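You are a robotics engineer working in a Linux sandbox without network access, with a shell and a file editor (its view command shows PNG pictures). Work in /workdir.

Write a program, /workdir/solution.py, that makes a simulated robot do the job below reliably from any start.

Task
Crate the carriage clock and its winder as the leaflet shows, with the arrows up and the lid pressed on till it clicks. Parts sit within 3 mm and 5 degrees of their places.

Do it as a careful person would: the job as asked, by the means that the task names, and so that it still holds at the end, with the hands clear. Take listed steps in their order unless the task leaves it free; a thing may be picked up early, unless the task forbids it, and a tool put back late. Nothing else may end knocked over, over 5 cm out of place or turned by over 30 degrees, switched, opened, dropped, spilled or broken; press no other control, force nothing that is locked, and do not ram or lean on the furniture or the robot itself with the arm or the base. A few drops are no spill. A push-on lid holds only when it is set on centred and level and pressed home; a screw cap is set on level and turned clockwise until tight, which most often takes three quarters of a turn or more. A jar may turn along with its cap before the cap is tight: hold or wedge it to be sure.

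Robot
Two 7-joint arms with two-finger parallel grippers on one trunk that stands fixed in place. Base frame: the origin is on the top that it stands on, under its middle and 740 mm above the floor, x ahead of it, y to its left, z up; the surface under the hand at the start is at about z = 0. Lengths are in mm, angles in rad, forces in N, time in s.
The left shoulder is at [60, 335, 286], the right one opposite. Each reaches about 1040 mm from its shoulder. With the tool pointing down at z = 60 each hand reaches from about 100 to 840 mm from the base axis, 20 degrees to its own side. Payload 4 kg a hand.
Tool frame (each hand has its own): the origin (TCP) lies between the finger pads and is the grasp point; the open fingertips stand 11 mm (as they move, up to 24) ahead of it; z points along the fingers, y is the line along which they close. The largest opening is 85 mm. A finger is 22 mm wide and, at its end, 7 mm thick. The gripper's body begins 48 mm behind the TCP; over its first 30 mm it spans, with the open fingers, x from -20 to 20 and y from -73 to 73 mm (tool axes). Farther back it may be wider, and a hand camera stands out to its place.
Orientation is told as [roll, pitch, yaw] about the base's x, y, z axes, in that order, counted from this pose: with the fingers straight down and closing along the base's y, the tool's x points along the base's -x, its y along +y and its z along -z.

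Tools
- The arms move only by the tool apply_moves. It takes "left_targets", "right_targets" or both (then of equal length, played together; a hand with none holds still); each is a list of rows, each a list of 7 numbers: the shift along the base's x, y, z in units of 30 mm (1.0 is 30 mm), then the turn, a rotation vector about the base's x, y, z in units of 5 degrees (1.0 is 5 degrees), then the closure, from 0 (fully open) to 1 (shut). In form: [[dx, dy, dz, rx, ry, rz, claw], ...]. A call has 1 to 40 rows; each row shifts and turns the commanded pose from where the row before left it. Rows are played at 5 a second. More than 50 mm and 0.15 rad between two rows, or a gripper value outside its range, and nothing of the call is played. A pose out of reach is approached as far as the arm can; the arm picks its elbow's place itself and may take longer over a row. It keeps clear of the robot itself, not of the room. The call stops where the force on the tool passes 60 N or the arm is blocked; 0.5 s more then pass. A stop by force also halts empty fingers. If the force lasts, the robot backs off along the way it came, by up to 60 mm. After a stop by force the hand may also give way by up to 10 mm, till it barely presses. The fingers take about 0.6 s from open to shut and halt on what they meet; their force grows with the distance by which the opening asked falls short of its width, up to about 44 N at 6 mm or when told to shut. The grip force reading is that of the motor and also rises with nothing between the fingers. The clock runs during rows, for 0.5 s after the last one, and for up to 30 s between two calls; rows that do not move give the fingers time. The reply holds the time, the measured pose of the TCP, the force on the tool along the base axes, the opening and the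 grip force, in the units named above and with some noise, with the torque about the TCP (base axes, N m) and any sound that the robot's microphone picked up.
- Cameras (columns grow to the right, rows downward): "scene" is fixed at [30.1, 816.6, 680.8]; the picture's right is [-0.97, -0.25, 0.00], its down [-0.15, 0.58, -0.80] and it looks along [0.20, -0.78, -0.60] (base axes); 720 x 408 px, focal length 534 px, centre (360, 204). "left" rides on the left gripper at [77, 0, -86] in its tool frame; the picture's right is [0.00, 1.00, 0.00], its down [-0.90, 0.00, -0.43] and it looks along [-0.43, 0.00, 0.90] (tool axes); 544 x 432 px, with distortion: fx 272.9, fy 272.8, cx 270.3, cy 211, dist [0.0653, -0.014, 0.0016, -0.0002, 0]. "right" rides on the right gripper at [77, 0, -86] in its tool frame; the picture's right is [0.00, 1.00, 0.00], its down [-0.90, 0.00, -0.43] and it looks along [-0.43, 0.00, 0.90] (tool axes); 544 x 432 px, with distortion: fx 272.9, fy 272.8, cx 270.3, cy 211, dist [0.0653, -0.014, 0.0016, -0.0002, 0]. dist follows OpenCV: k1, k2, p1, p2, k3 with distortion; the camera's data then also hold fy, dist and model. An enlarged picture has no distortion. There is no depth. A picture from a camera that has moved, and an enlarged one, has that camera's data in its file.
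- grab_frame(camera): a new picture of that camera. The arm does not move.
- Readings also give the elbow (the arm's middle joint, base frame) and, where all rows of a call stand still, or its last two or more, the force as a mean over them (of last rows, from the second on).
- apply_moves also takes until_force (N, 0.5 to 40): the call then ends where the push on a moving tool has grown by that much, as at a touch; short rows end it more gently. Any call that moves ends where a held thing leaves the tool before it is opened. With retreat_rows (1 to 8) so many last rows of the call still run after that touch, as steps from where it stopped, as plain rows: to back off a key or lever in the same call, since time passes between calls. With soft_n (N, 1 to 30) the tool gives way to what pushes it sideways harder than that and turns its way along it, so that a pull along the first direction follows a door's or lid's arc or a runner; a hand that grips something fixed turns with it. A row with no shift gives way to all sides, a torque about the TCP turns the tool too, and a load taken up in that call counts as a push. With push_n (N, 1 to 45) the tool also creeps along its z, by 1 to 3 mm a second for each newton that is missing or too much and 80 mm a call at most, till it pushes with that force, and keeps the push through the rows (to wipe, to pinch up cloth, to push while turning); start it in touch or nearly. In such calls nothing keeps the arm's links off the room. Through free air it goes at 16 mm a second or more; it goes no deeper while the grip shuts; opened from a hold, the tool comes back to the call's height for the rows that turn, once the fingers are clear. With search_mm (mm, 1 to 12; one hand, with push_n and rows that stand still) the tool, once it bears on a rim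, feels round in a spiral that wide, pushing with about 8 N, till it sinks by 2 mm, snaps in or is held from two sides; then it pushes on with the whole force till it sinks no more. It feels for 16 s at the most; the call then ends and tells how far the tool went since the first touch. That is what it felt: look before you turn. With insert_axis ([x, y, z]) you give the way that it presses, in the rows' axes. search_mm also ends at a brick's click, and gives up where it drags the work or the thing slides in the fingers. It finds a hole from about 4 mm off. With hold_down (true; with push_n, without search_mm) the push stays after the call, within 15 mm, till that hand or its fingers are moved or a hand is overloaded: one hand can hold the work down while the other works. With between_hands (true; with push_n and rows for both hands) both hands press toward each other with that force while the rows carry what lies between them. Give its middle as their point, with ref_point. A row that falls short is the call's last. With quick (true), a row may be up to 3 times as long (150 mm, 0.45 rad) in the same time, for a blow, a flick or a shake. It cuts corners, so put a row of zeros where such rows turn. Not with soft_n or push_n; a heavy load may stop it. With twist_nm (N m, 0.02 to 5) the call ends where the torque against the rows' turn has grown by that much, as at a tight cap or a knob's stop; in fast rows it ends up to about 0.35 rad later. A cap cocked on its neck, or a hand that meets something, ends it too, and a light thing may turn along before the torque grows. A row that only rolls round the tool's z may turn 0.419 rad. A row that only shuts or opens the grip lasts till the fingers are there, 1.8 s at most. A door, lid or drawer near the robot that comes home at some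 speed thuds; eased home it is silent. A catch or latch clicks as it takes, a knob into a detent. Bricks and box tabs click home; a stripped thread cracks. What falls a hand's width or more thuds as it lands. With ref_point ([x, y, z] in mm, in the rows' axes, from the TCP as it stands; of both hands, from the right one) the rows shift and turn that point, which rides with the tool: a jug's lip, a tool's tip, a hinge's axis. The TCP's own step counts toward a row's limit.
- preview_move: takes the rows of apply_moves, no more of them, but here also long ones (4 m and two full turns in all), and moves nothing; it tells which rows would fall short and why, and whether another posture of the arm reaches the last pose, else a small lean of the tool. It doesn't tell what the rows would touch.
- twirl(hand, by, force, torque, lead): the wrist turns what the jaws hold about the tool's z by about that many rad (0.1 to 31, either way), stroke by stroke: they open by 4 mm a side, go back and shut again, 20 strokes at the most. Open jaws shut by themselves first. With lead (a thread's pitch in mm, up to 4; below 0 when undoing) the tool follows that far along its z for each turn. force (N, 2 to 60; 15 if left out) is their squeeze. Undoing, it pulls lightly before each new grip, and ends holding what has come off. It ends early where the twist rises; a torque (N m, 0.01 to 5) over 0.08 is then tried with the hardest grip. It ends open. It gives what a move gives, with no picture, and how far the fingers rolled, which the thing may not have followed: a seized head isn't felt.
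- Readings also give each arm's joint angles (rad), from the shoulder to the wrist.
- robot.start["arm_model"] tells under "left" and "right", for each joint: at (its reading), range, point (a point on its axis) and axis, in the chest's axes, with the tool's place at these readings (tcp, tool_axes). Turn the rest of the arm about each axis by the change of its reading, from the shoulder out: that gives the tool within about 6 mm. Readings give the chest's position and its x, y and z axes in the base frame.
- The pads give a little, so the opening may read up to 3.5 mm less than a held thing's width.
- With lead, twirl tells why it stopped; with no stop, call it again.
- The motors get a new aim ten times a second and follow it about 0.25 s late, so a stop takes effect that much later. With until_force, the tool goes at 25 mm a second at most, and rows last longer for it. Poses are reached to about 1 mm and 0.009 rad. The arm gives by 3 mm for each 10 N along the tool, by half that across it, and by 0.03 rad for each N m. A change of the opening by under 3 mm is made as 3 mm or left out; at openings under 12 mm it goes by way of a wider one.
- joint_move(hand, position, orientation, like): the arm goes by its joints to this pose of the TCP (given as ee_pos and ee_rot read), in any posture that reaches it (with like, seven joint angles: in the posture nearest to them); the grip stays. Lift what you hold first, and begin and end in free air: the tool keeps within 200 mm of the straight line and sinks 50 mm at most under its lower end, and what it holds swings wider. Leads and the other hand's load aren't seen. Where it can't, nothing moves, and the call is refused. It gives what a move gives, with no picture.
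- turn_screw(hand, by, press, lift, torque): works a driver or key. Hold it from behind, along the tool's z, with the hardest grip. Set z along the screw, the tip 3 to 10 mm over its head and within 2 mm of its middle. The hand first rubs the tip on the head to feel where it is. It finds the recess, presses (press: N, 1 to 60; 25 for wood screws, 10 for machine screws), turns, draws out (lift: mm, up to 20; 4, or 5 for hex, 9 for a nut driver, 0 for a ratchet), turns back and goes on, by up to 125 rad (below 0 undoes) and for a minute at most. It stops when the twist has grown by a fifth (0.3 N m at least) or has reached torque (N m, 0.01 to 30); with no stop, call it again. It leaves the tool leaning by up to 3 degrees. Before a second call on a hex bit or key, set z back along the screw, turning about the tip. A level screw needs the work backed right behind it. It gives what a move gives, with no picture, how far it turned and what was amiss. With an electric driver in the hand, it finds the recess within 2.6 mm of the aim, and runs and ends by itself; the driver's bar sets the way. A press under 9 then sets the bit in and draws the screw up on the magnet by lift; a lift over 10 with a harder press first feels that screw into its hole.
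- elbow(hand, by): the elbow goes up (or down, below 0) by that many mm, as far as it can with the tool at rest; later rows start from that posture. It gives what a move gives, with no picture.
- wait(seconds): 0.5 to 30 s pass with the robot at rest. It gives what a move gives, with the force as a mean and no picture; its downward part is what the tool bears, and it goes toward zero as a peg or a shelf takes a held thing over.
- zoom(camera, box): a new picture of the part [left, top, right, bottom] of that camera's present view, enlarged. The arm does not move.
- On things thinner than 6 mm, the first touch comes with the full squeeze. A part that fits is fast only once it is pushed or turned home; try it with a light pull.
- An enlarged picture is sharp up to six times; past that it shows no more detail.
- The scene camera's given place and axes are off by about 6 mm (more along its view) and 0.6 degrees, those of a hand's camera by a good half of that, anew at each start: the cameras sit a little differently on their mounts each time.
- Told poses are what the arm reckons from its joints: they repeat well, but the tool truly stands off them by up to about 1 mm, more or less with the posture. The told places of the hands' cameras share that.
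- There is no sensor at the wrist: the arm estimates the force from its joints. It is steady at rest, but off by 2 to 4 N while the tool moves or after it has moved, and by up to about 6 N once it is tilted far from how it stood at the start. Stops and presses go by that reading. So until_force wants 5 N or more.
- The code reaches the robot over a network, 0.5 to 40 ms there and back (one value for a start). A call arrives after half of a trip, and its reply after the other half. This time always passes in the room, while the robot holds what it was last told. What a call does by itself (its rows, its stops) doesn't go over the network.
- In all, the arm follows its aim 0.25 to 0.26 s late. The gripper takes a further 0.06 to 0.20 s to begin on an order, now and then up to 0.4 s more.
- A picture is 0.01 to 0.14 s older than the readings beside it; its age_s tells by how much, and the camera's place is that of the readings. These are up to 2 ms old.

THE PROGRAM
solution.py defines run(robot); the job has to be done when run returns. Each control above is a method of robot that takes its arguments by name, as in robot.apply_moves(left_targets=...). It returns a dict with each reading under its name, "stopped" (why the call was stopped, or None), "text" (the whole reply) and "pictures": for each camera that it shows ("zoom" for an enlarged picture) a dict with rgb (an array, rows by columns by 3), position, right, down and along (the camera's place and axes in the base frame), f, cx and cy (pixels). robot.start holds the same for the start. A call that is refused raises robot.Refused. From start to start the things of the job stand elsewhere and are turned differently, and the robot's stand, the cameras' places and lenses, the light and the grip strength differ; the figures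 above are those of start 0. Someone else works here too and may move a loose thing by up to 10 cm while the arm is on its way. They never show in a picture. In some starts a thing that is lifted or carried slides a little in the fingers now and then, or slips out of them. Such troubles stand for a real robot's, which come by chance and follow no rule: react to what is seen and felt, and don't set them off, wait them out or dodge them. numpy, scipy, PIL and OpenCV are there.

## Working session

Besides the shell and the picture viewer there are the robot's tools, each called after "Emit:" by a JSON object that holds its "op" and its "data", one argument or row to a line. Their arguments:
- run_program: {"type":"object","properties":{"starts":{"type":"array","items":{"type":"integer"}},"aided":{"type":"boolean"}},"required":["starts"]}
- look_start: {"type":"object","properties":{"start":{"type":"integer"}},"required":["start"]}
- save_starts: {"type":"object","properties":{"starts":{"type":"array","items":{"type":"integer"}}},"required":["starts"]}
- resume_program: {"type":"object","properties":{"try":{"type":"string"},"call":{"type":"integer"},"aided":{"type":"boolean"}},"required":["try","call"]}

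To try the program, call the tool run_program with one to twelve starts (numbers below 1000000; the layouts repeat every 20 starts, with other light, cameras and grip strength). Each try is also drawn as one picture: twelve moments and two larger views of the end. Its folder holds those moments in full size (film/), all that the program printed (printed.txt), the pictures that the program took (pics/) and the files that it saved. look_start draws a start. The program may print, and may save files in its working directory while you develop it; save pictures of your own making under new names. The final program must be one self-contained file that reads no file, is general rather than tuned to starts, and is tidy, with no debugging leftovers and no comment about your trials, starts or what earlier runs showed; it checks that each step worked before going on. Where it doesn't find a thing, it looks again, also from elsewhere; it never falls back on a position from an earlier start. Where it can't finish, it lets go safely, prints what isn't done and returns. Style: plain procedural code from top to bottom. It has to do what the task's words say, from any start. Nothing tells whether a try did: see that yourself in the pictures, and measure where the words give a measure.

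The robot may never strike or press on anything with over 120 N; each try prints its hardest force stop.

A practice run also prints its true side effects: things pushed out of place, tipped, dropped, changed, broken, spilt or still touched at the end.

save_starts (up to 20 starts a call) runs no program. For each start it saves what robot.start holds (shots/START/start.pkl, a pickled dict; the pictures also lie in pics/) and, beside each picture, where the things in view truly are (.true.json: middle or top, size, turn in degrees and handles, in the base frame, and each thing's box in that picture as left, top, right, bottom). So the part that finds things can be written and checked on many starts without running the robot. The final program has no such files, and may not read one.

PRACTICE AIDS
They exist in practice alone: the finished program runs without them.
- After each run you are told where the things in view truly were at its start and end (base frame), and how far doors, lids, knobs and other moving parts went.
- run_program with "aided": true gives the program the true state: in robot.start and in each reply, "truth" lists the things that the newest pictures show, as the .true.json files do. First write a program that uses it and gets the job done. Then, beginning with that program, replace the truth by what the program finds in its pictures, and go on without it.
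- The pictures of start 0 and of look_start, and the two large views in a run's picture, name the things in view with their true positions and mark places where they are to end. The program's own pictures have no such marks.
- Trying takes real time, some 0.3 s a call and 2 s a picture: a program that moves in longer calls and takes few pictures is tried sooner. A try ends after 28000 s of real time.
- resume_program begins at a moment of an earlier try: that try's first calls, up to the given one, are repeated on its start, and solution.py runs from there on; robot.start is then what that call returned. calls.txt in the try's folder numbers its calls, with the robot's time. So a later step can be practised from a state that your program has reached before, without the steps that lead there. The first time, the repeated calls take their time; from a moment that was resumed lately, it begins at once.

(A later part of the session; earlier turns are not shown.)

View /tmp/m1.png

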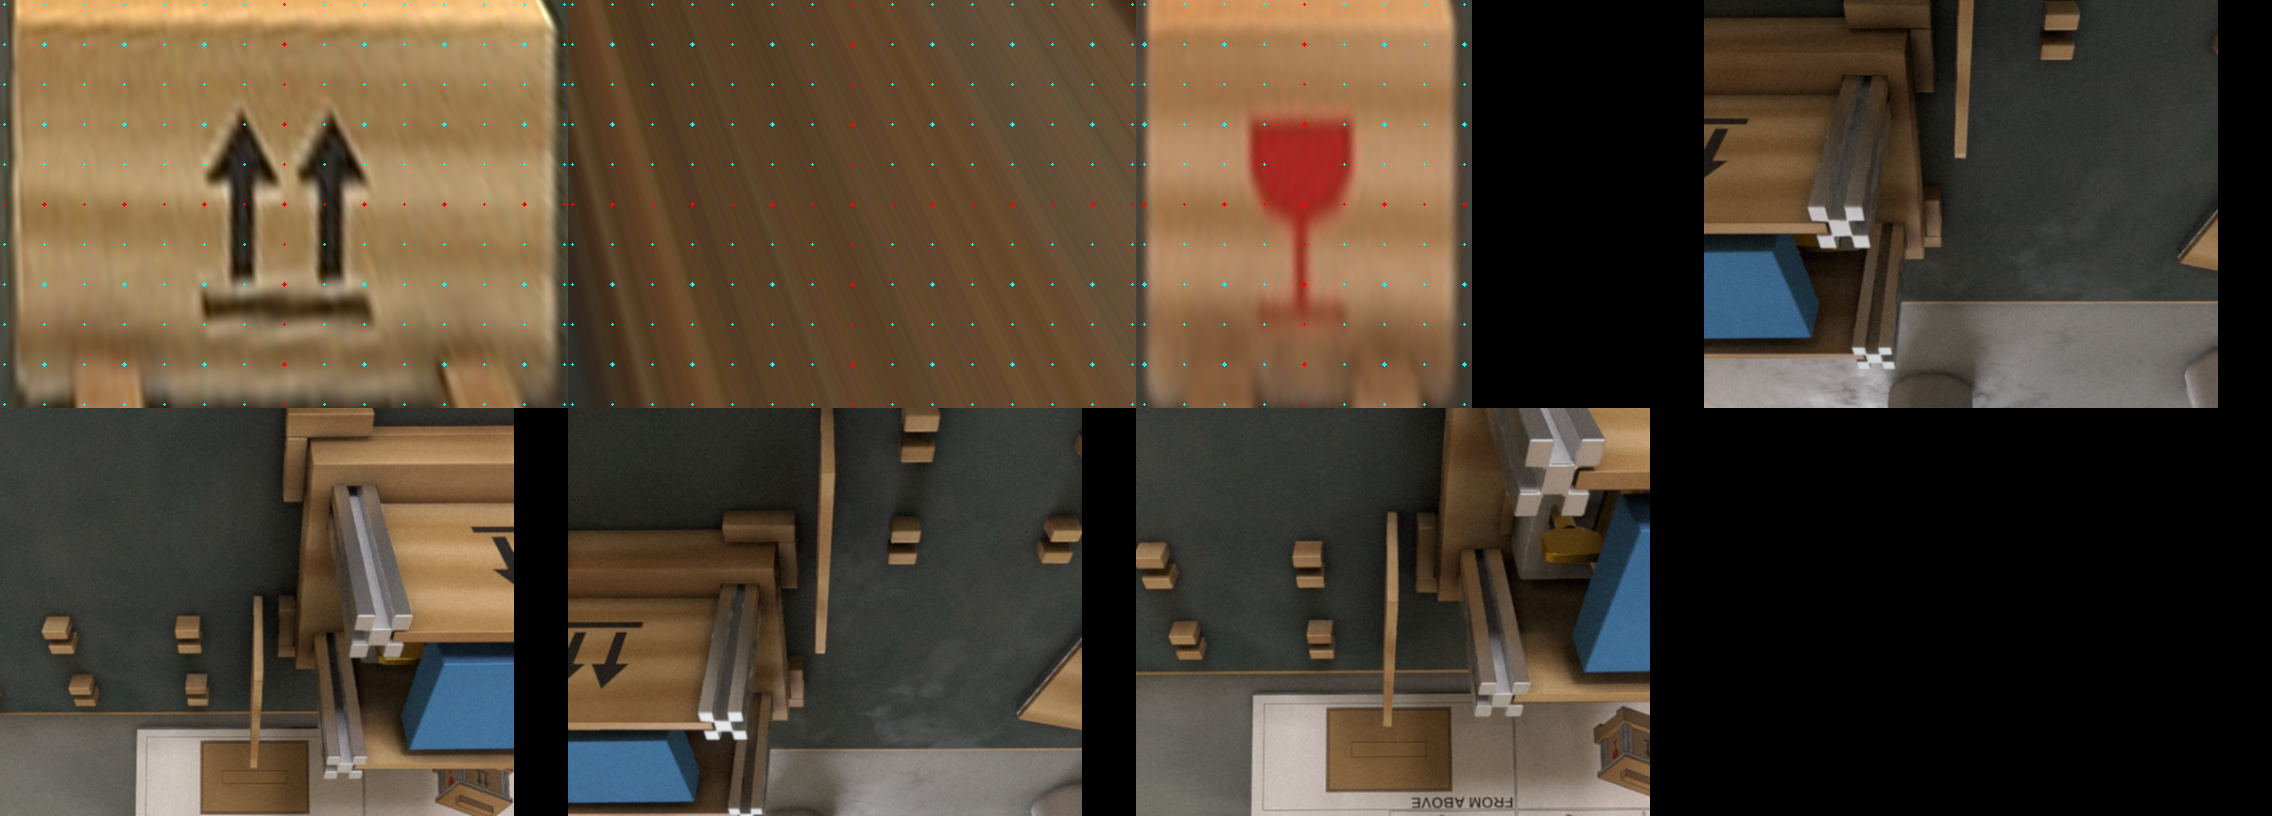

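```bash
cd /workdir; ls dev; wc -l dev/[a-h]*_*.py; cat dev/mk.sh; cat /tmp/sub.py; cat /tmp/res2.py
```

```text
a_head.py
b_geom.py
c_parts.py
d_arm.py
e_edges.py
ef_find.py
f_look.py
g_plan.py
h_work.py
lg
lib0.py
lidsite.py
mk.sh
mont.py
odd
ortho.py
strip.py
survey.pkl
vs
x_exp.py
x_exp2.py
x_log.py
x_res.py
x_util.py
y_fake.py
y_off.py
y_sim.py
   19 dev/a_head.py
  114 dev/b_geom.py
  208 dev/c_parts.py
  269 dev/d_arm.py
  131 dev/e_edges.py
  101 dev/ef_find.py
  259 dev/f_look.py
  109 dev/g_plan.py
  323 dev/h_work.py
 1533 total
#!/bin/bash
export LC_ALL=C; cd /workdir; cat dev/[a-h]*_*.py > /tmp/core.py; cat /tmp/core.py dev/y_off.py > /tmp/off.py; cat /tmp/core.py dev/x_log.py $1 > solution.py
import glob
def sub(old,new,n=1):
    hits=[f for f in sorted(glob.glob('/workdir/dev/[a-h]*_*.py')) if old in open(f).read()]
    assert len(hits)==1,(old,hits); s=open(hits[0]).read(); assert s.count(old)==n,(old,s.count(old)); open(hits[0],'w').write(s.replace(old,new))

def resume_state(robot,run,vid):
    import glob
    q=pickle.load(open(glob.glob(f'/workdir/runs/{run}*/v{vid:03d}.pkl')[0],'rb'))
    state.clear(); state.update(q['state']); state.setdefault('chance',np.random.default_rng(0))
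    for h in HANDS:
        p=robot.grab_frame(camera=h)['pictures'][h]
        state[h]['lens']=dict(rgb=p['rgb'],f=p['f'],centre=np.array([p['cx'],p['cy']]))
    note(robot.start)
def _run(robot):
    resume_state(robot,'062_start258',25)
    print(locate(robot,'winder',True), install(robot,'winder'), install(robot,'clock'))
```

```bash
cd /workdir; bash dev/mk.sh; sed -n 1,420p /tmp/core.py
```

```text
"""Crates a carriage clock and its winder in the leaflet's order: bed, winder, clock, cap, posts, panels, lid.

Each part is found by fitting a model of its edges to the hand cameras' pictures. It is then taken, measured
again in the fingers, lined up with the parts that it goes into, lowered by feel and checked in its place.

Poses are 4 x 4 matrices in the robot's base frame, lengths are in mm. A part's own frame lies at
the middle of its bounding box, x along its long side, z up. The crate's frame lies on the bench
under the middle of the crate base, x to the robot's right, y away from the robot.
"""
import functools
import itertools

import cv2
import numpy as np
from scipy.sparse.csgraph import dijkstra
from scipy.spatial.transform import Rotation

X, Y, Z = np.eye(3)
SIDES = (-1, 1)


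# ---------------------------------------------------------------- poses and boxes

def pose(place=(0, 0, 0), axes=np.eye(3)):
    matrix = np.eye(4)
    matrix[:3, :3], matrix[:3, 3] = axes, place
    return matrix


def turn(vector):
    return Rotation.from_rotvec(vector).as_matrix()


def spin(degrees, axis=Z):
    return pose(axes=turn(np.radians(degrees) * axis))


def inverse(frame):
    return pose(-frame[:3, :3].T @ frame[:3, 3], frame[:3, :3].T)


def carry(frame, points):
    """Points given in a frame, in the frame's parent."""
    return np.asarray(points, float) @ frame[:3, :3].T + frame[:3, 3]


def unit(vectors):
    return vectors / (np.linalg.norm(vectors, axis=-1, keepdims=True) + 1e-12)


def difference(start, end):
    """The shift and the rotation vector that lead from one pose to another."""
    return end[:3, 3] - start[:3, 3], Rotation.from_matrix(end[:3, :3] @ start[:3, :3].T).as_rotvec()


def apart(one, other):
    """How far two poses differ, in mm and in degrees."""
    shift, rotation = difference(one, other)
    return np.linalg.norm(shift), np.degrees(np.linalg.norm(rotation))


def raised(frames, height):
    return pose((0, 0, height)) @ frames


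def backed(tools, length):
    return tools @ pose((0, 0, -length))


def levelled(frame):
    """A pose tipped the shortest way to have one of its axes upright."""
    axis = frame[:3, np.argmax(np.abs(frame[2, :3]))]
    return pose(frame[:3, 3], Rotation.align_vectors([Z], [axis * np.sign(axis[2])])[0].as_matrix() @ frame[:3, :3])


def upside_down(frame):
    return frame[2, 2] < -0.7


def yaw_of(frame):
    return np.degrees(np.arctan2(frame[1, 0], frame[0, 0]))


def box(middle, size):
    """A box as its middle and half sizes."""
    return (*middle, *(np.array(size) / 2))


def span(x, y, z):
    """A box from its three ranges."""
    return box([np.mean(x), np.mean(y), np.mean(z)], [np.ptp(x), np.ptp(y), np.ptp(z)])


def placed(frame, boxes):
    """Boxes given in a frame, as rows of middle, half sizes and axes in the base frame."""
    boxes = np.array(boxes, float).reshape(-1, 6)
    return np.hstack([carry(frame, boxes[:, :3]), boxes[:, 3:], np.tile(frame[:3, :3].ravel(), (len(boxes), 1))])


NOTHING = np.zeros((0, 15))


def moved(frames, boxes):
    """Placed boxes carried by each of several frames."""
    result = np.empty((len(frames), *boxes.shape))
    result[..., :3] = boxes[:, :3] @ frames[:, :3, :3].transpose(0, 2, 1) + frames[:, None, :3, 3]
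    result[..., 3:6] = boxes[:, 3:6]
    result[..., 6:] = (frames[:, None, :3, :3] @ boxes[:, 6:].reshape(-1, 3, 3)).reshape(len(frames), len(boxes), 9)
    return result


def distances(points, boxes):
    """From each point to each box."""
    axes = boxes[:, 6:].reshape(-1, 3, 3).transpose(2, 1, 0)
    beyond = (np.abs(points @ axes[k] - (boxes[:, :3].T * axes[k]).sum(0)) - boxes[:, 3 + k] for k in range(3))
    return np.sqrt(sum(np.maximum(gap, 0) ** 2 for gap in beyond))


def clearance(frames, boxes, obstacles, enough=25):
    """For each frame, the least gap between the boxes that it carries and the obstacles."""
    mine = moved(frames, boxes).reshape(-1, 15)
    near, other = np.nonzero(distances(mine[:, :3], obstacles)
                             < np.linalg.norm(mine[:, 3:6], axis=1)[:, None] + enough)
    a, b = mine[near], obstacles[other]
    axes_a, axes_b = (v[:, 6:].reshape(-1, 3, 3).transpose(0, 2, 1) for v in (a, b))
    lines = unit(np.concatenate([axes_a, axes_b, np.cross(axes_a[:, :, None], axes_b[:, None]).reshape(-1, 9, 3)], 1))
    gaps = (np.abs(lines @ (b[:, :3] - a[:, :3])[..., None])
            - np.abs(lines @ axes_a.transpose(0, 2, 1)) @ a[:, 3:6, None]
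            - np.abs(lines @ axes_b.transpose(0, 2, 1)) @ b[:, 3:6, None])[..., 0]
    gaps[np.linalg.norm(lines, axis=2) < 0.99] = -np.inf
    least = np.full(len(frames), float(enough))
    np.minimum.at(least, near // len(boxes), gaps.max(1))
    return least


# ---------------------------------------------------------------- the parts and the room

MAT, DECK, RIM = 14, 54, 149        # heights of the board's mat, the base's deck and the posts' tops
SOCKETS = [(72 * a, 43 * b) for b in (1, -1) for a in (1, -1)]


def rounded(radius, boxes):
    return [(*entry, radius) for entry in boxes]


def slotted(x, y, z, floor, holes):
    """A block with square-cornered holes, given by their x and y ranges, that reach down to a floor."""
    xs, ys = (sorted({*limits, *(v for hole in holes for v in hole[k])}) for k, limits in enumerate((x, y)))
    cells = itertools.product(itertools.pairwise(xs), itertools.pairwise(ys))
    return [span(x, y, (z[0], floor))] + [
        span(u, v, (floor, z[1])) for u, v in cells
        if not any(a[0] < np.mean(u) < a[1] and b[0] < np.mean(v) < b[1] for a, b in holes)]


def within(points, boxes):
    return (np.abs(points[:, None] - boxes[:, :3]) < boxes[:, 3:6]).all(2).any(1)


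def outline(solids, spacing):
    """Points on the outer edges of a union of rounded boxes, as rows of place, two face normals and radius."""
    solids, rows = np.array(solids, float), []
    for solid, k, a, b in itertools.product(solids, range(3), SIDES, SIDES):
        along, one, two = np.roll(np.eye(3), -k, 0) * [[1], [a], [b]]
        length = solid[3 + k] - solid[6] - 0.5
        count = max(round(2 * length / spacing), 6) if length > 1 else 0
        for share in (np.arange(count) + 0.5) / count * 2 - 1:
            rows.append([*(solid[:3] + (one + two) * solid[3:6] + along * length * share), *one, *two, solid[6]])
    rows = np.array(rows)
    buried = [within(rows[:, :3] + 0.1 * (a * rows[:, 3:6] + b * rows[:, 6:9]), solids)
              for a, b in ((1, 1), (1, -1), (-1, 1))]
    return rows[~np.any(buried, axis=0)]


def rim(corners, normal, spacing, bevel=0):
    """Edge points like those of outline round a flat, convex face; with a bevel, they show only from its front."""
    rows, corners = [], np.array(corners, float)
    for start, end in zip(corners, np.roll(corners, 1, 0)):
        outward = unit(np.cross(end - start, normal))
        outward *= np.sign(outward @ (start - corners.mean(0)))
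        count, flank = max(round(np.linalg.norm(end - start) / spacing), 1), unit(outward + bevel * normal)
        rows += [[*(start + (end - start) * (k + 0.5) / count), *normal, *flank, 0.3] for k in range(count)]
    return np.array(rows)


def model(size, solids, **more):
    """A shape of rounded boxes, with its edges for the cameras and its bounding box as the hull to keep clear of."""
    edges = outline(solids, max(size) / 30)
    return {'size': size, 'solids': solids, 'edges': edges, 'hull': [box((0, 0, 0), size)], **more}


def block(size, radius, **more):
    return model(size, rounded(radius, [box((0, 0, 0), size)]), **more)


def mouth_of(x, y, z):
    """The rim of an opening in a part's upper or lower face."""
    return model((np.ptp(x), np.ptp(y), 1), rounded(0.1, [span(x, y, (z - 0.1, z + 0.1))]))


def window(ahead, aside):
    """The edges round a side of the clock's case, which is set back between its plates and pillars."""
    corners = [ahead + side * aside + z * Z for side, z in ((-1, -26.7), (1, -26.7), (1, 27.4), (-1, 27.4))]
    return rim(corners, unit(ahead), 2.4) * ([1] * 6 + [-1] * 3 + [0])


# Tints: ranges of log(red / green), of log(blue / green) and of the brightness over that of the surroundings.
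WOOD = ((0.12, 0.7), (-1.05, -0.22), (0, 99))
BRASS = ((-0.05, 0.8), (-9, -0.62), (0, 99))
WHITE = ((-0.15, 0.27), (-0.38, 0.2), (1.45, 99))
BLUE = ((-9, -0.18), (0.03, 9), (0, 99))
GREY = ((-0.2, 0.27), (-0.38, 0.25), (0, 99))

UPRIGHT, FLAT, ON_END, LEANING = [pose()], [spin(90, X)], [spin(90, Y)], [spin(18, X), spin(18, Y)]
HALF_TURNS, OVER = [pose(), spin(180)], spin(180, X)

BASE = slotted((-92, 92), (-63, 63), (-12, 20), -4, [((x - 10.4, x + 10.4), (y - 10.4, y + 10.4)) for x, y in SOCKETS])
BED = slotted((-59, 59), (-29, 29), (-15, 15), -5, [((-32, 32), (-21, 21))])
POST = [box((0, 0, 0), (8, 8, 119))] + [box((6.55 * a, 6.55 * b, 0), (6.7, 6.7, 119)) for a in SIDES for b in SIDES]
LID = [span((-88, 88), (-59, 59), (-17, -3)), span((-55, 55), (-11, 11), (-5, 17))]

CLOCK = (rounded(1.9, [span((-30.7, 30.7), (-19.8, 19.8), z) for z in ((-36, -26.7), (27.4, 33.4))])
         + rounded(0, [span((-28.5, 28.5), (-16.3, 16.3), (-33, 30))]))
PILLARS = rounded(3, [box((27.45 * a, 16.3 * b, 0), (6, 6, 60)) for a in SIDES for b in SIDES])
HANDLE = rounded(1.3, [span((-12, 12), (10.6, 13.4), (33, 35.8))]
                 + [span((a * 16.6, a * 19.4), (-3, 8), (33, 35.8)) for a in SIDES])
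CLOCK_EDGES = np.vstack([outline(CLOCK + PILLARS, 2.4)] + [window(16.3 * s * Y, 24.7 * X) for s in SIDES]
                        + [window(28.5 * s * X, 13.8 * Y) for s in SIDES])

BOW = [(x * s, z) for s in SIDES for x, z in [(4, 5), (12, 11), (12, 22), (9, 25)][::s]]
WINDER = rounded(0, [span((-11.5, 11.5), (-2, 2), (11, 22)), span((-2.4, 2.4), (-2.4, 2.4), (-25, 5))])
WINDER_EDGES = np.vstack([outline(rounded(3.5, [span((-3.5, 3.5), (-3.5, 3.5), (-28, 8))]), 1.5)]
                         + [rim([(x, 2 * s, z) for x, z in BOW], s * Y, 1.5) for s in SIDES]
                         + [rim([(3.5 * np.cos(a), 3.5 * np.sin(a), -25) for a in np.arange(0, 6.2, 0.3)], -Z, 1)])
# On the mat its flanks mirror the dark, so that it looks thinner.
WINDER_LYING = np.vstack([outline(rounded(2.8, [span((-2.8, 2.8), (-2.8, 2.8), (-27.3, 7.3))]), 1.5)]
                         + [rim([(0.97 * x, 2.4 * s, 0.97 * z + 0.45) for x, z in BOW], s * Y, 1.5, 3) for s in SIDES])

# rests: the ways a part may lie           alike: the turns that leave it as good as before
# plain: a simpler shape to search with    twins: the turns that only its mark tells apart
# depth: how far it goes into its place    short: how much of that it slides by itself
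# hollow: tells its top from its bottom    holds: closing axis, width and point for the pads, the best first
KINDS = {
    'base': model((184, 126, 40), rounded(0.6, BASE), tint=WOOD, rests=UPRIGHT),
    'leaflet': block((420, 2, 297), 0.6, tint=GREY),
    'bed': model(
        (118, 58, 30), rounded(0.6, BED), hull=BED, tint=WHITE, rests=UPRIGHT + LEANING + ON_END + [OVER],
        alike=UPRIGHT, twins=HALF_TURNS, mark=mouth_of((42.5, 51.5), (-4.5, 4.5), 15),
        hollow=mouth_of((-32, 32), (-21, 21), 15), depth=6, soft=True,
        holds=[(Y, 58, (x, 0, 5)) for x in (0, -15, 15, -30, 30, -45, 45)]
        + [(X, 27, (45.5 * s, 0, 9)) for s in SIDES] + [(Y, 58, (30 * s, 0, -5)) for s in SIDES]),
    'winder': model(
        (24, 7, 50), WINDER, edges=WINDER_EDGES, lying=WINDER_LYING, tint=BRASS, rests=FLAT + UPRIGHT + [spin(110, X)],
        hull=[span((-12, 12), (-2, 2), (5, 25)), span((-3.5, 3.5), (-3.5, 3.5), (-25, 5))], alike=HALF_TURNS, depth=20,
        holds=[(X, 24, (0, 0, z)) for z in (20, 23)] + [(X, 24, (0, y, 16.5)) for y in (-8, 8, -13, 13)]
        + [(axis, width, (0, y, z)) for axis, width, z in ((Z, 50, 0), (X, 7, -18)) for y in (-8, 8, -13, 13)]),
    'clock': model(
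        (62, 40, 72), CLOCK, edges=CLOCK_EDGES, tint=BRASS, rests=UPRIGHT + LEANING + FLAT + ON_END, alike=UPRIGHT,
        plain=model((62, 40, 72), rounded(1.7, [span((-31, 31), (-20, 20), (-36, 33))]), proof=0.45),
        twins=[pose(-1.5 * Z) @ spin(90 * k, Y) @ half @ pose(1.5 * Z) for k in range(4) for half in HALF_TURNS],
        mark=model((40, 20, 3), HANDLE), depth=20,
        holds=[(Y, 40, (x, 0, z)) for x in (0, -14, 14) for z in (22, 30)]
        + [(X, 62, (0, y, z)) for z in (24, 12, 0) for y in (0, -8, 8)] + [(Z, 72, (x, 0, 0)) for x in (0, -14, 14)]),
    'cap': block(
        (84, 58, 23), 0.6, tint=BLUE, rests=UPRIGHT + LEANING + ON_END, alike=HALF_TURNS,
        hollow=mouth_of((-32, 32), (-21, 21), -11.5), depth=12, soft=True,
        holds=[(Y, 58, (x, 0, z)) for z in (3, 9, -6) for x in (0, -18, 18)]),
    'post': model(
        (20, 20, 119), rounded(0.4, POST), hull=POST, tint=WHITE, rests=UPRIGHT + FLAT, depth=24,
        alike=[spin(90 * k) @ spin(flip, X) for k in range(4) for flip in (0, 180)],
        holds=[(axis, 20, (0, 0, z)) for axis in (X, Y) for z in (42, 25)]
        + [(axis, 20, 7 * s * np.cross(axis, Z) + z * Z) for axis in (X, Y) for s in SIDES for z in (42, -42)]),
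    'long panel': block(
        (134, 5, 94), 0.5, tint=WOOD, rests=FLAT + UPRIGHT, alike=HALF_TURNS, depth=95, short=15,
        thin=True, holds=[(Y, 5, (x, 0, 44)) for x in (-12, 12)]),
    'short panel': block(
        (76, 5, 94), 0.5, tint=WOOD, rests=FLAT + UPRIGHT, alike=HALF_TURNS, depth=95,
        thin=True, holds=[(Y, 5, (0, 0, 34))]),
    'lid': model(
        (176, 118, 34), rounded(0.5, LID[:1]) + rounded(2, LID[1:]), hull=LID, tint=WOOD, rests=UPRIGHT,
        alike=HALF_TURNS, depth=8, holds=[(Y, 22, (x, 0, z)) for x in (0, -15, 15) for z in (10, 15)]),
}

# In the leaflet's order. name: kind, its place in the finished crate, the parts that it goes into, and the
# rack in which the job board keeps it, in the crate's frame (None: it lies loose).
PARTS = {
    'base': ('base', pose((0, 0, DECK - 20)), [], None),
    'foam bed': ('bed', pose((0, 0, DECK + 15)), ['base'], None),
    'winder': ('winder', pose((47, 0, 89)), ['foam bed'], pose((-345, -85, 43))),
    'clock': ('clock', pose((0, 0, 100)), ['foam bed'], None),
    'foam cap': ('cap', pose((0, 0, 135.5)), ['clock'], None),
    **{f'post {i + 1}': ('post', pose((x, y, RIM - 59.5)), ['base'], pose((-170 - 65 * i, 100, 77.5)))
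       for i, (x, y) in enumerate(SOCKETS)},
    'far panel': ('long panel', pose((0, 43, 101)), ['post 1', 'post 2'], pose((210, 60, 61))),
    'near panel': ('long panel', pose((0, -43, 101)), ['post 3', 'post 4'], pose((210, 115, 61))),
    'left panel': ('short panel', pose((-72, 0, 101)) @ spin(90), ['post 2', 'post 4'], pose((355, 60, 61))),
    'right panel': ('short panel', pose((72, 0, 101)) @ spin(90), ['post 1', 'post 3'], pose((355, 115, 61))),
    'lid': ('lid', pose((0, 0, RIM + 9)), [f'post {i + 1}' for i in range(4)], None),
}

# The job board and the room, in the crate's frame.
BOARD = span((-440, 440), (-155, 155), (0, MAT))
BLOCKS = ([span((s * 62, s * 101), (t * 33, t * 72), (MAT, 30)) for s in SIDES for t in SIDES]
          + [box((-345, -85, 22), (22, 22, 16))])
GROUND = [BOARD, *BLOCKS, span((-92, 92), (-63, 63), (MAT, DECK))]      # what a loose thing may lie on
FIXTURES = (BLOCKS + [box((-170 - 65 * i, 100, 22), (34, 34, 16)) for i in range(4)]
            + [box((x + s * reach, y, 20), (16, 20, 12)) for x, reach in ((210, 45), (355, 19)) for y in (60, 115)
               for s in SIDES])
ROOM = ([span((-900, 900), (60, 420), (654, 1200)), span((-900, 900), (64, 105), (642, 654))]       # shelf
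        + [span((x - 14, x + 14), (105, 420), (615, 654)) for x in (-775, -262, 262, 775)]          # brackets
        + [span((-900, 900), (400, 500), (0, 1200)), span((820, 900), (-900, 500), (0, 1200)),      # walls
           span((-790, -560), (-150, 90), (0, 55)), span((495, 740), (-120, 50), (0, 110))])        # cloths
LEAFLET = pose((0, 250, 132.5)) @ spin(-27, X)      # about where its sheet leans

# In the base frame. Until the crate has been found, the hands keep out of all the room that things may take.
UNKNOWN = placed(pose(), [span((345, 900), (-1200, 1200), (642, 1200)), span((90, 700), (-1200, 1200), (0, 150))])
BENCH = placed(pose(), [span((-1500, 1500), (-1500, 1500), (-50, 0))])
ROBOT = placed(pose(), [box((60, 330 * s, 170), (96, 96, 340)) for s in SIDES]
               + [box((0, 0, 50), (90, 90, 100)), span((-90, 65), (-32, 32), (70, 130)),
                  span((-110, 35), (-25, 25), (130, 420))])

# What is known. 'crate', 'leaflet', 'parts': where they are; 'left', 'right': each arm's readings, camera and
# load; 'busy': the hand at work; 'chance': the random numbers for planning ways.
state = {}


def shape_of(name):
    return KINDS[PARTS[name][0]]


def things(without=()):
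    """The robot's trunk and the things on the bench that have been found, as placed boxes."""
    found = [placed(frame, shape_of(name)['hull']) for name, frame in state['parts'].items() if name not in without]
    if state['crate'] is not None:
        found += [placed(state['crate'], FIXTURES), state['leaflet']]
    return np.vstack([ROBOT] + found)


def obstacles(without=(), floor=True):
    """All that the arms have to keep clear of."""
    room = UNKNOWN if state['crate'] is None else placed(state['crate'], ROOM + [BOARD] * floor)
    return np.vstack([things(without), room] + [BENCH] * floor)


# ---------------------------------------------------------------- the arms

HANDS = {'left': 1, 'right': -1}
SHOULDERS = {hand: np.array([60.0, 330 * side, 286]) for hand, side in HANDS.items()}
DOWN = np.diag([-1.0, 1.0, -1.0])   # the tool's axes at roll, pitch and yaw of zero
UPPER_ARM, FOREARM, WRIST = 420.8, 314.3, 309.5
GIRTHS = np.array([48] * 3 + [64] + [48] * 9)           # the arm's radius at points along it; most at the elbow
STROKE = 85
STILL = (0 * Z, 0 * Z)
TUCKED = np.array([0, -0.12, 0, 2.07, 0, 1.19, 0])      # joint angles with the elbow back and the hand high


def fingertip(opening):
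    """How far the fingertips stand ahead of the TCP."""
    return np.sqrt(57.15 ** 2 - (opening / 2 - 5) ** 2) - 32.1


def gripper(opening):
    """The hand as boxes in the tool frame."""
    tip, half = fingertip(opening), opening / 2
    boxes = [span((-20, 20), (-40, 40), (-78, -48)), span((-39, 39), (-42, 42), (-170, -78)),
             span((-58, -28), (-16, 16), (-115, -73)), span((60, 103), (-16, 16), (-119, -75)),
             span((30, 86), (-46, 46), (-168, -132))]
    for s in SIDES:
        boxes += [span((-11, 11), (s * half, s * (half + 7.5)), (tip - 6, tip)),
                  span((-11, 11), (s * half, s * (half + 15)), (tip - 39, tip - 6)),
                  span((-18, 18), (s * half, s * (half + 36)), (tip - 66, tip - 39)),
                  span((-18, 18), (s * 30, s * max(half + 35, 66)), (tip - 106, tip - 60))]
    return placed(pose(), boxes)


def posture(hand, tools):
    """The joint angles that reach tool poses with the elbow up, and their least margin to a joint's end (rad)."""
    side = HANDS[hand]
    reach = tools[:, :3, 3] - WRIST * tools[:, :3, 2] - SHOULDERS[hand]
    length = np.linalg.norm(reach, axis=1)
    heading = np.arctan2(reach[:, 1], reach[:, 0])
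    bend = np.arccos(np.clip((length ** 2 - UPPER_ARM ** 2 - FOREARM ** 2) / (2 * UPPER_ARM * FOREARM), -1, 1))
    lean = np.arccos(reach[:, 2] / length) - np.arctan2(FOREARM * np.sin(bend), UPPER_ARM + FOREARM * np.cos(bend))
    local = Rotation.from_euler('ZY', np.c_[heading, lean + bend]).inv().as_matrix() @ tools[:, :3, :3]
    swing = np.arctan2(local[:, 1, 2], local[:, 0, 2])
    nod = np.arccos(np.clip(local[:, 2, 2], -1, 1))
    roll = np.arctan2(-local[:, 2, 1], local[:, 2, 0])
    margin = np.min([2 - np.abs(heading), 3 * (2.53 - bend), bend - 0.25, 1.9 - np.abs(swing), 2.04 - nod, nod - 0.05,
                     3.05 - np.abs(roll)], axis=0)
    return np.c_[-side * heading, lean, 0 * lean, bend, side * swing, nod, side * roll], margin


def forward(hand, joints):
    """The tool poses for joint angles, and points along the arm from the shoulder to the hand."""
    side = HANDS[hand]
    angles = joints * (-side, 1, side, 1, side, 1, side) + (0, 0, 0, 0, 0, 0, np.pi)
    upper = Rotation.from_euler('ZYZ', angles[:, :3]).as_matrix()
    fore = upper @ Rotation.from_euler('YZ', angles[:, 3:5]).as_matrix()
    shoulder = np.tile(SHOULDERS[hand], (len(joints), 1))
    elbow = shoulder + UPPER_ARM * upper[:, :, 2]
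    wrist = elbow + FOREARM * fore[:, :, 2]
    tools = np.tile(np.eye(4), (len(joints), 1, 1))
    tools[:, :3, :3] = fore @ Rotation.from_euler('YZ', angles[:, 5:]).as_matrix()
    tools[:, :3, 3] = wrist + WRIST * tools[:, :3, 2]
    points = [np.linspace(shoulder, elbow, 7)[3:], np.linspace(elbow, wrist, 7)[1:],
              np.linspace(wrist, wrist + 140 * tools[:, :3, 2], 4)[1:]]
    return tools, np.concatenate(points).transpose(1, 0, 2)


def arm_gaps(hand, points, boxes):
    """For each posture, the gap between an arm's links and the boxes or the other arm's shoulder."""
    to_shoulder = np.linalg.norm(points - SHOULDERS[other(hand)], axis=2) - 85
    return (np.minimum(distances(points, boxes).min(2), to_shoulder) - GIRTHS).min(1)


def arm_fits(hand, tools, boxes):
    """For each tool pose, whether the arm reaches it with its links clear of the boxes."""
    joints, margin = posture(hand, tools)
    return (margin > 0.15) & (arm_gaps(hand, forward(hand, joints)[1], boxes) > 8)
```

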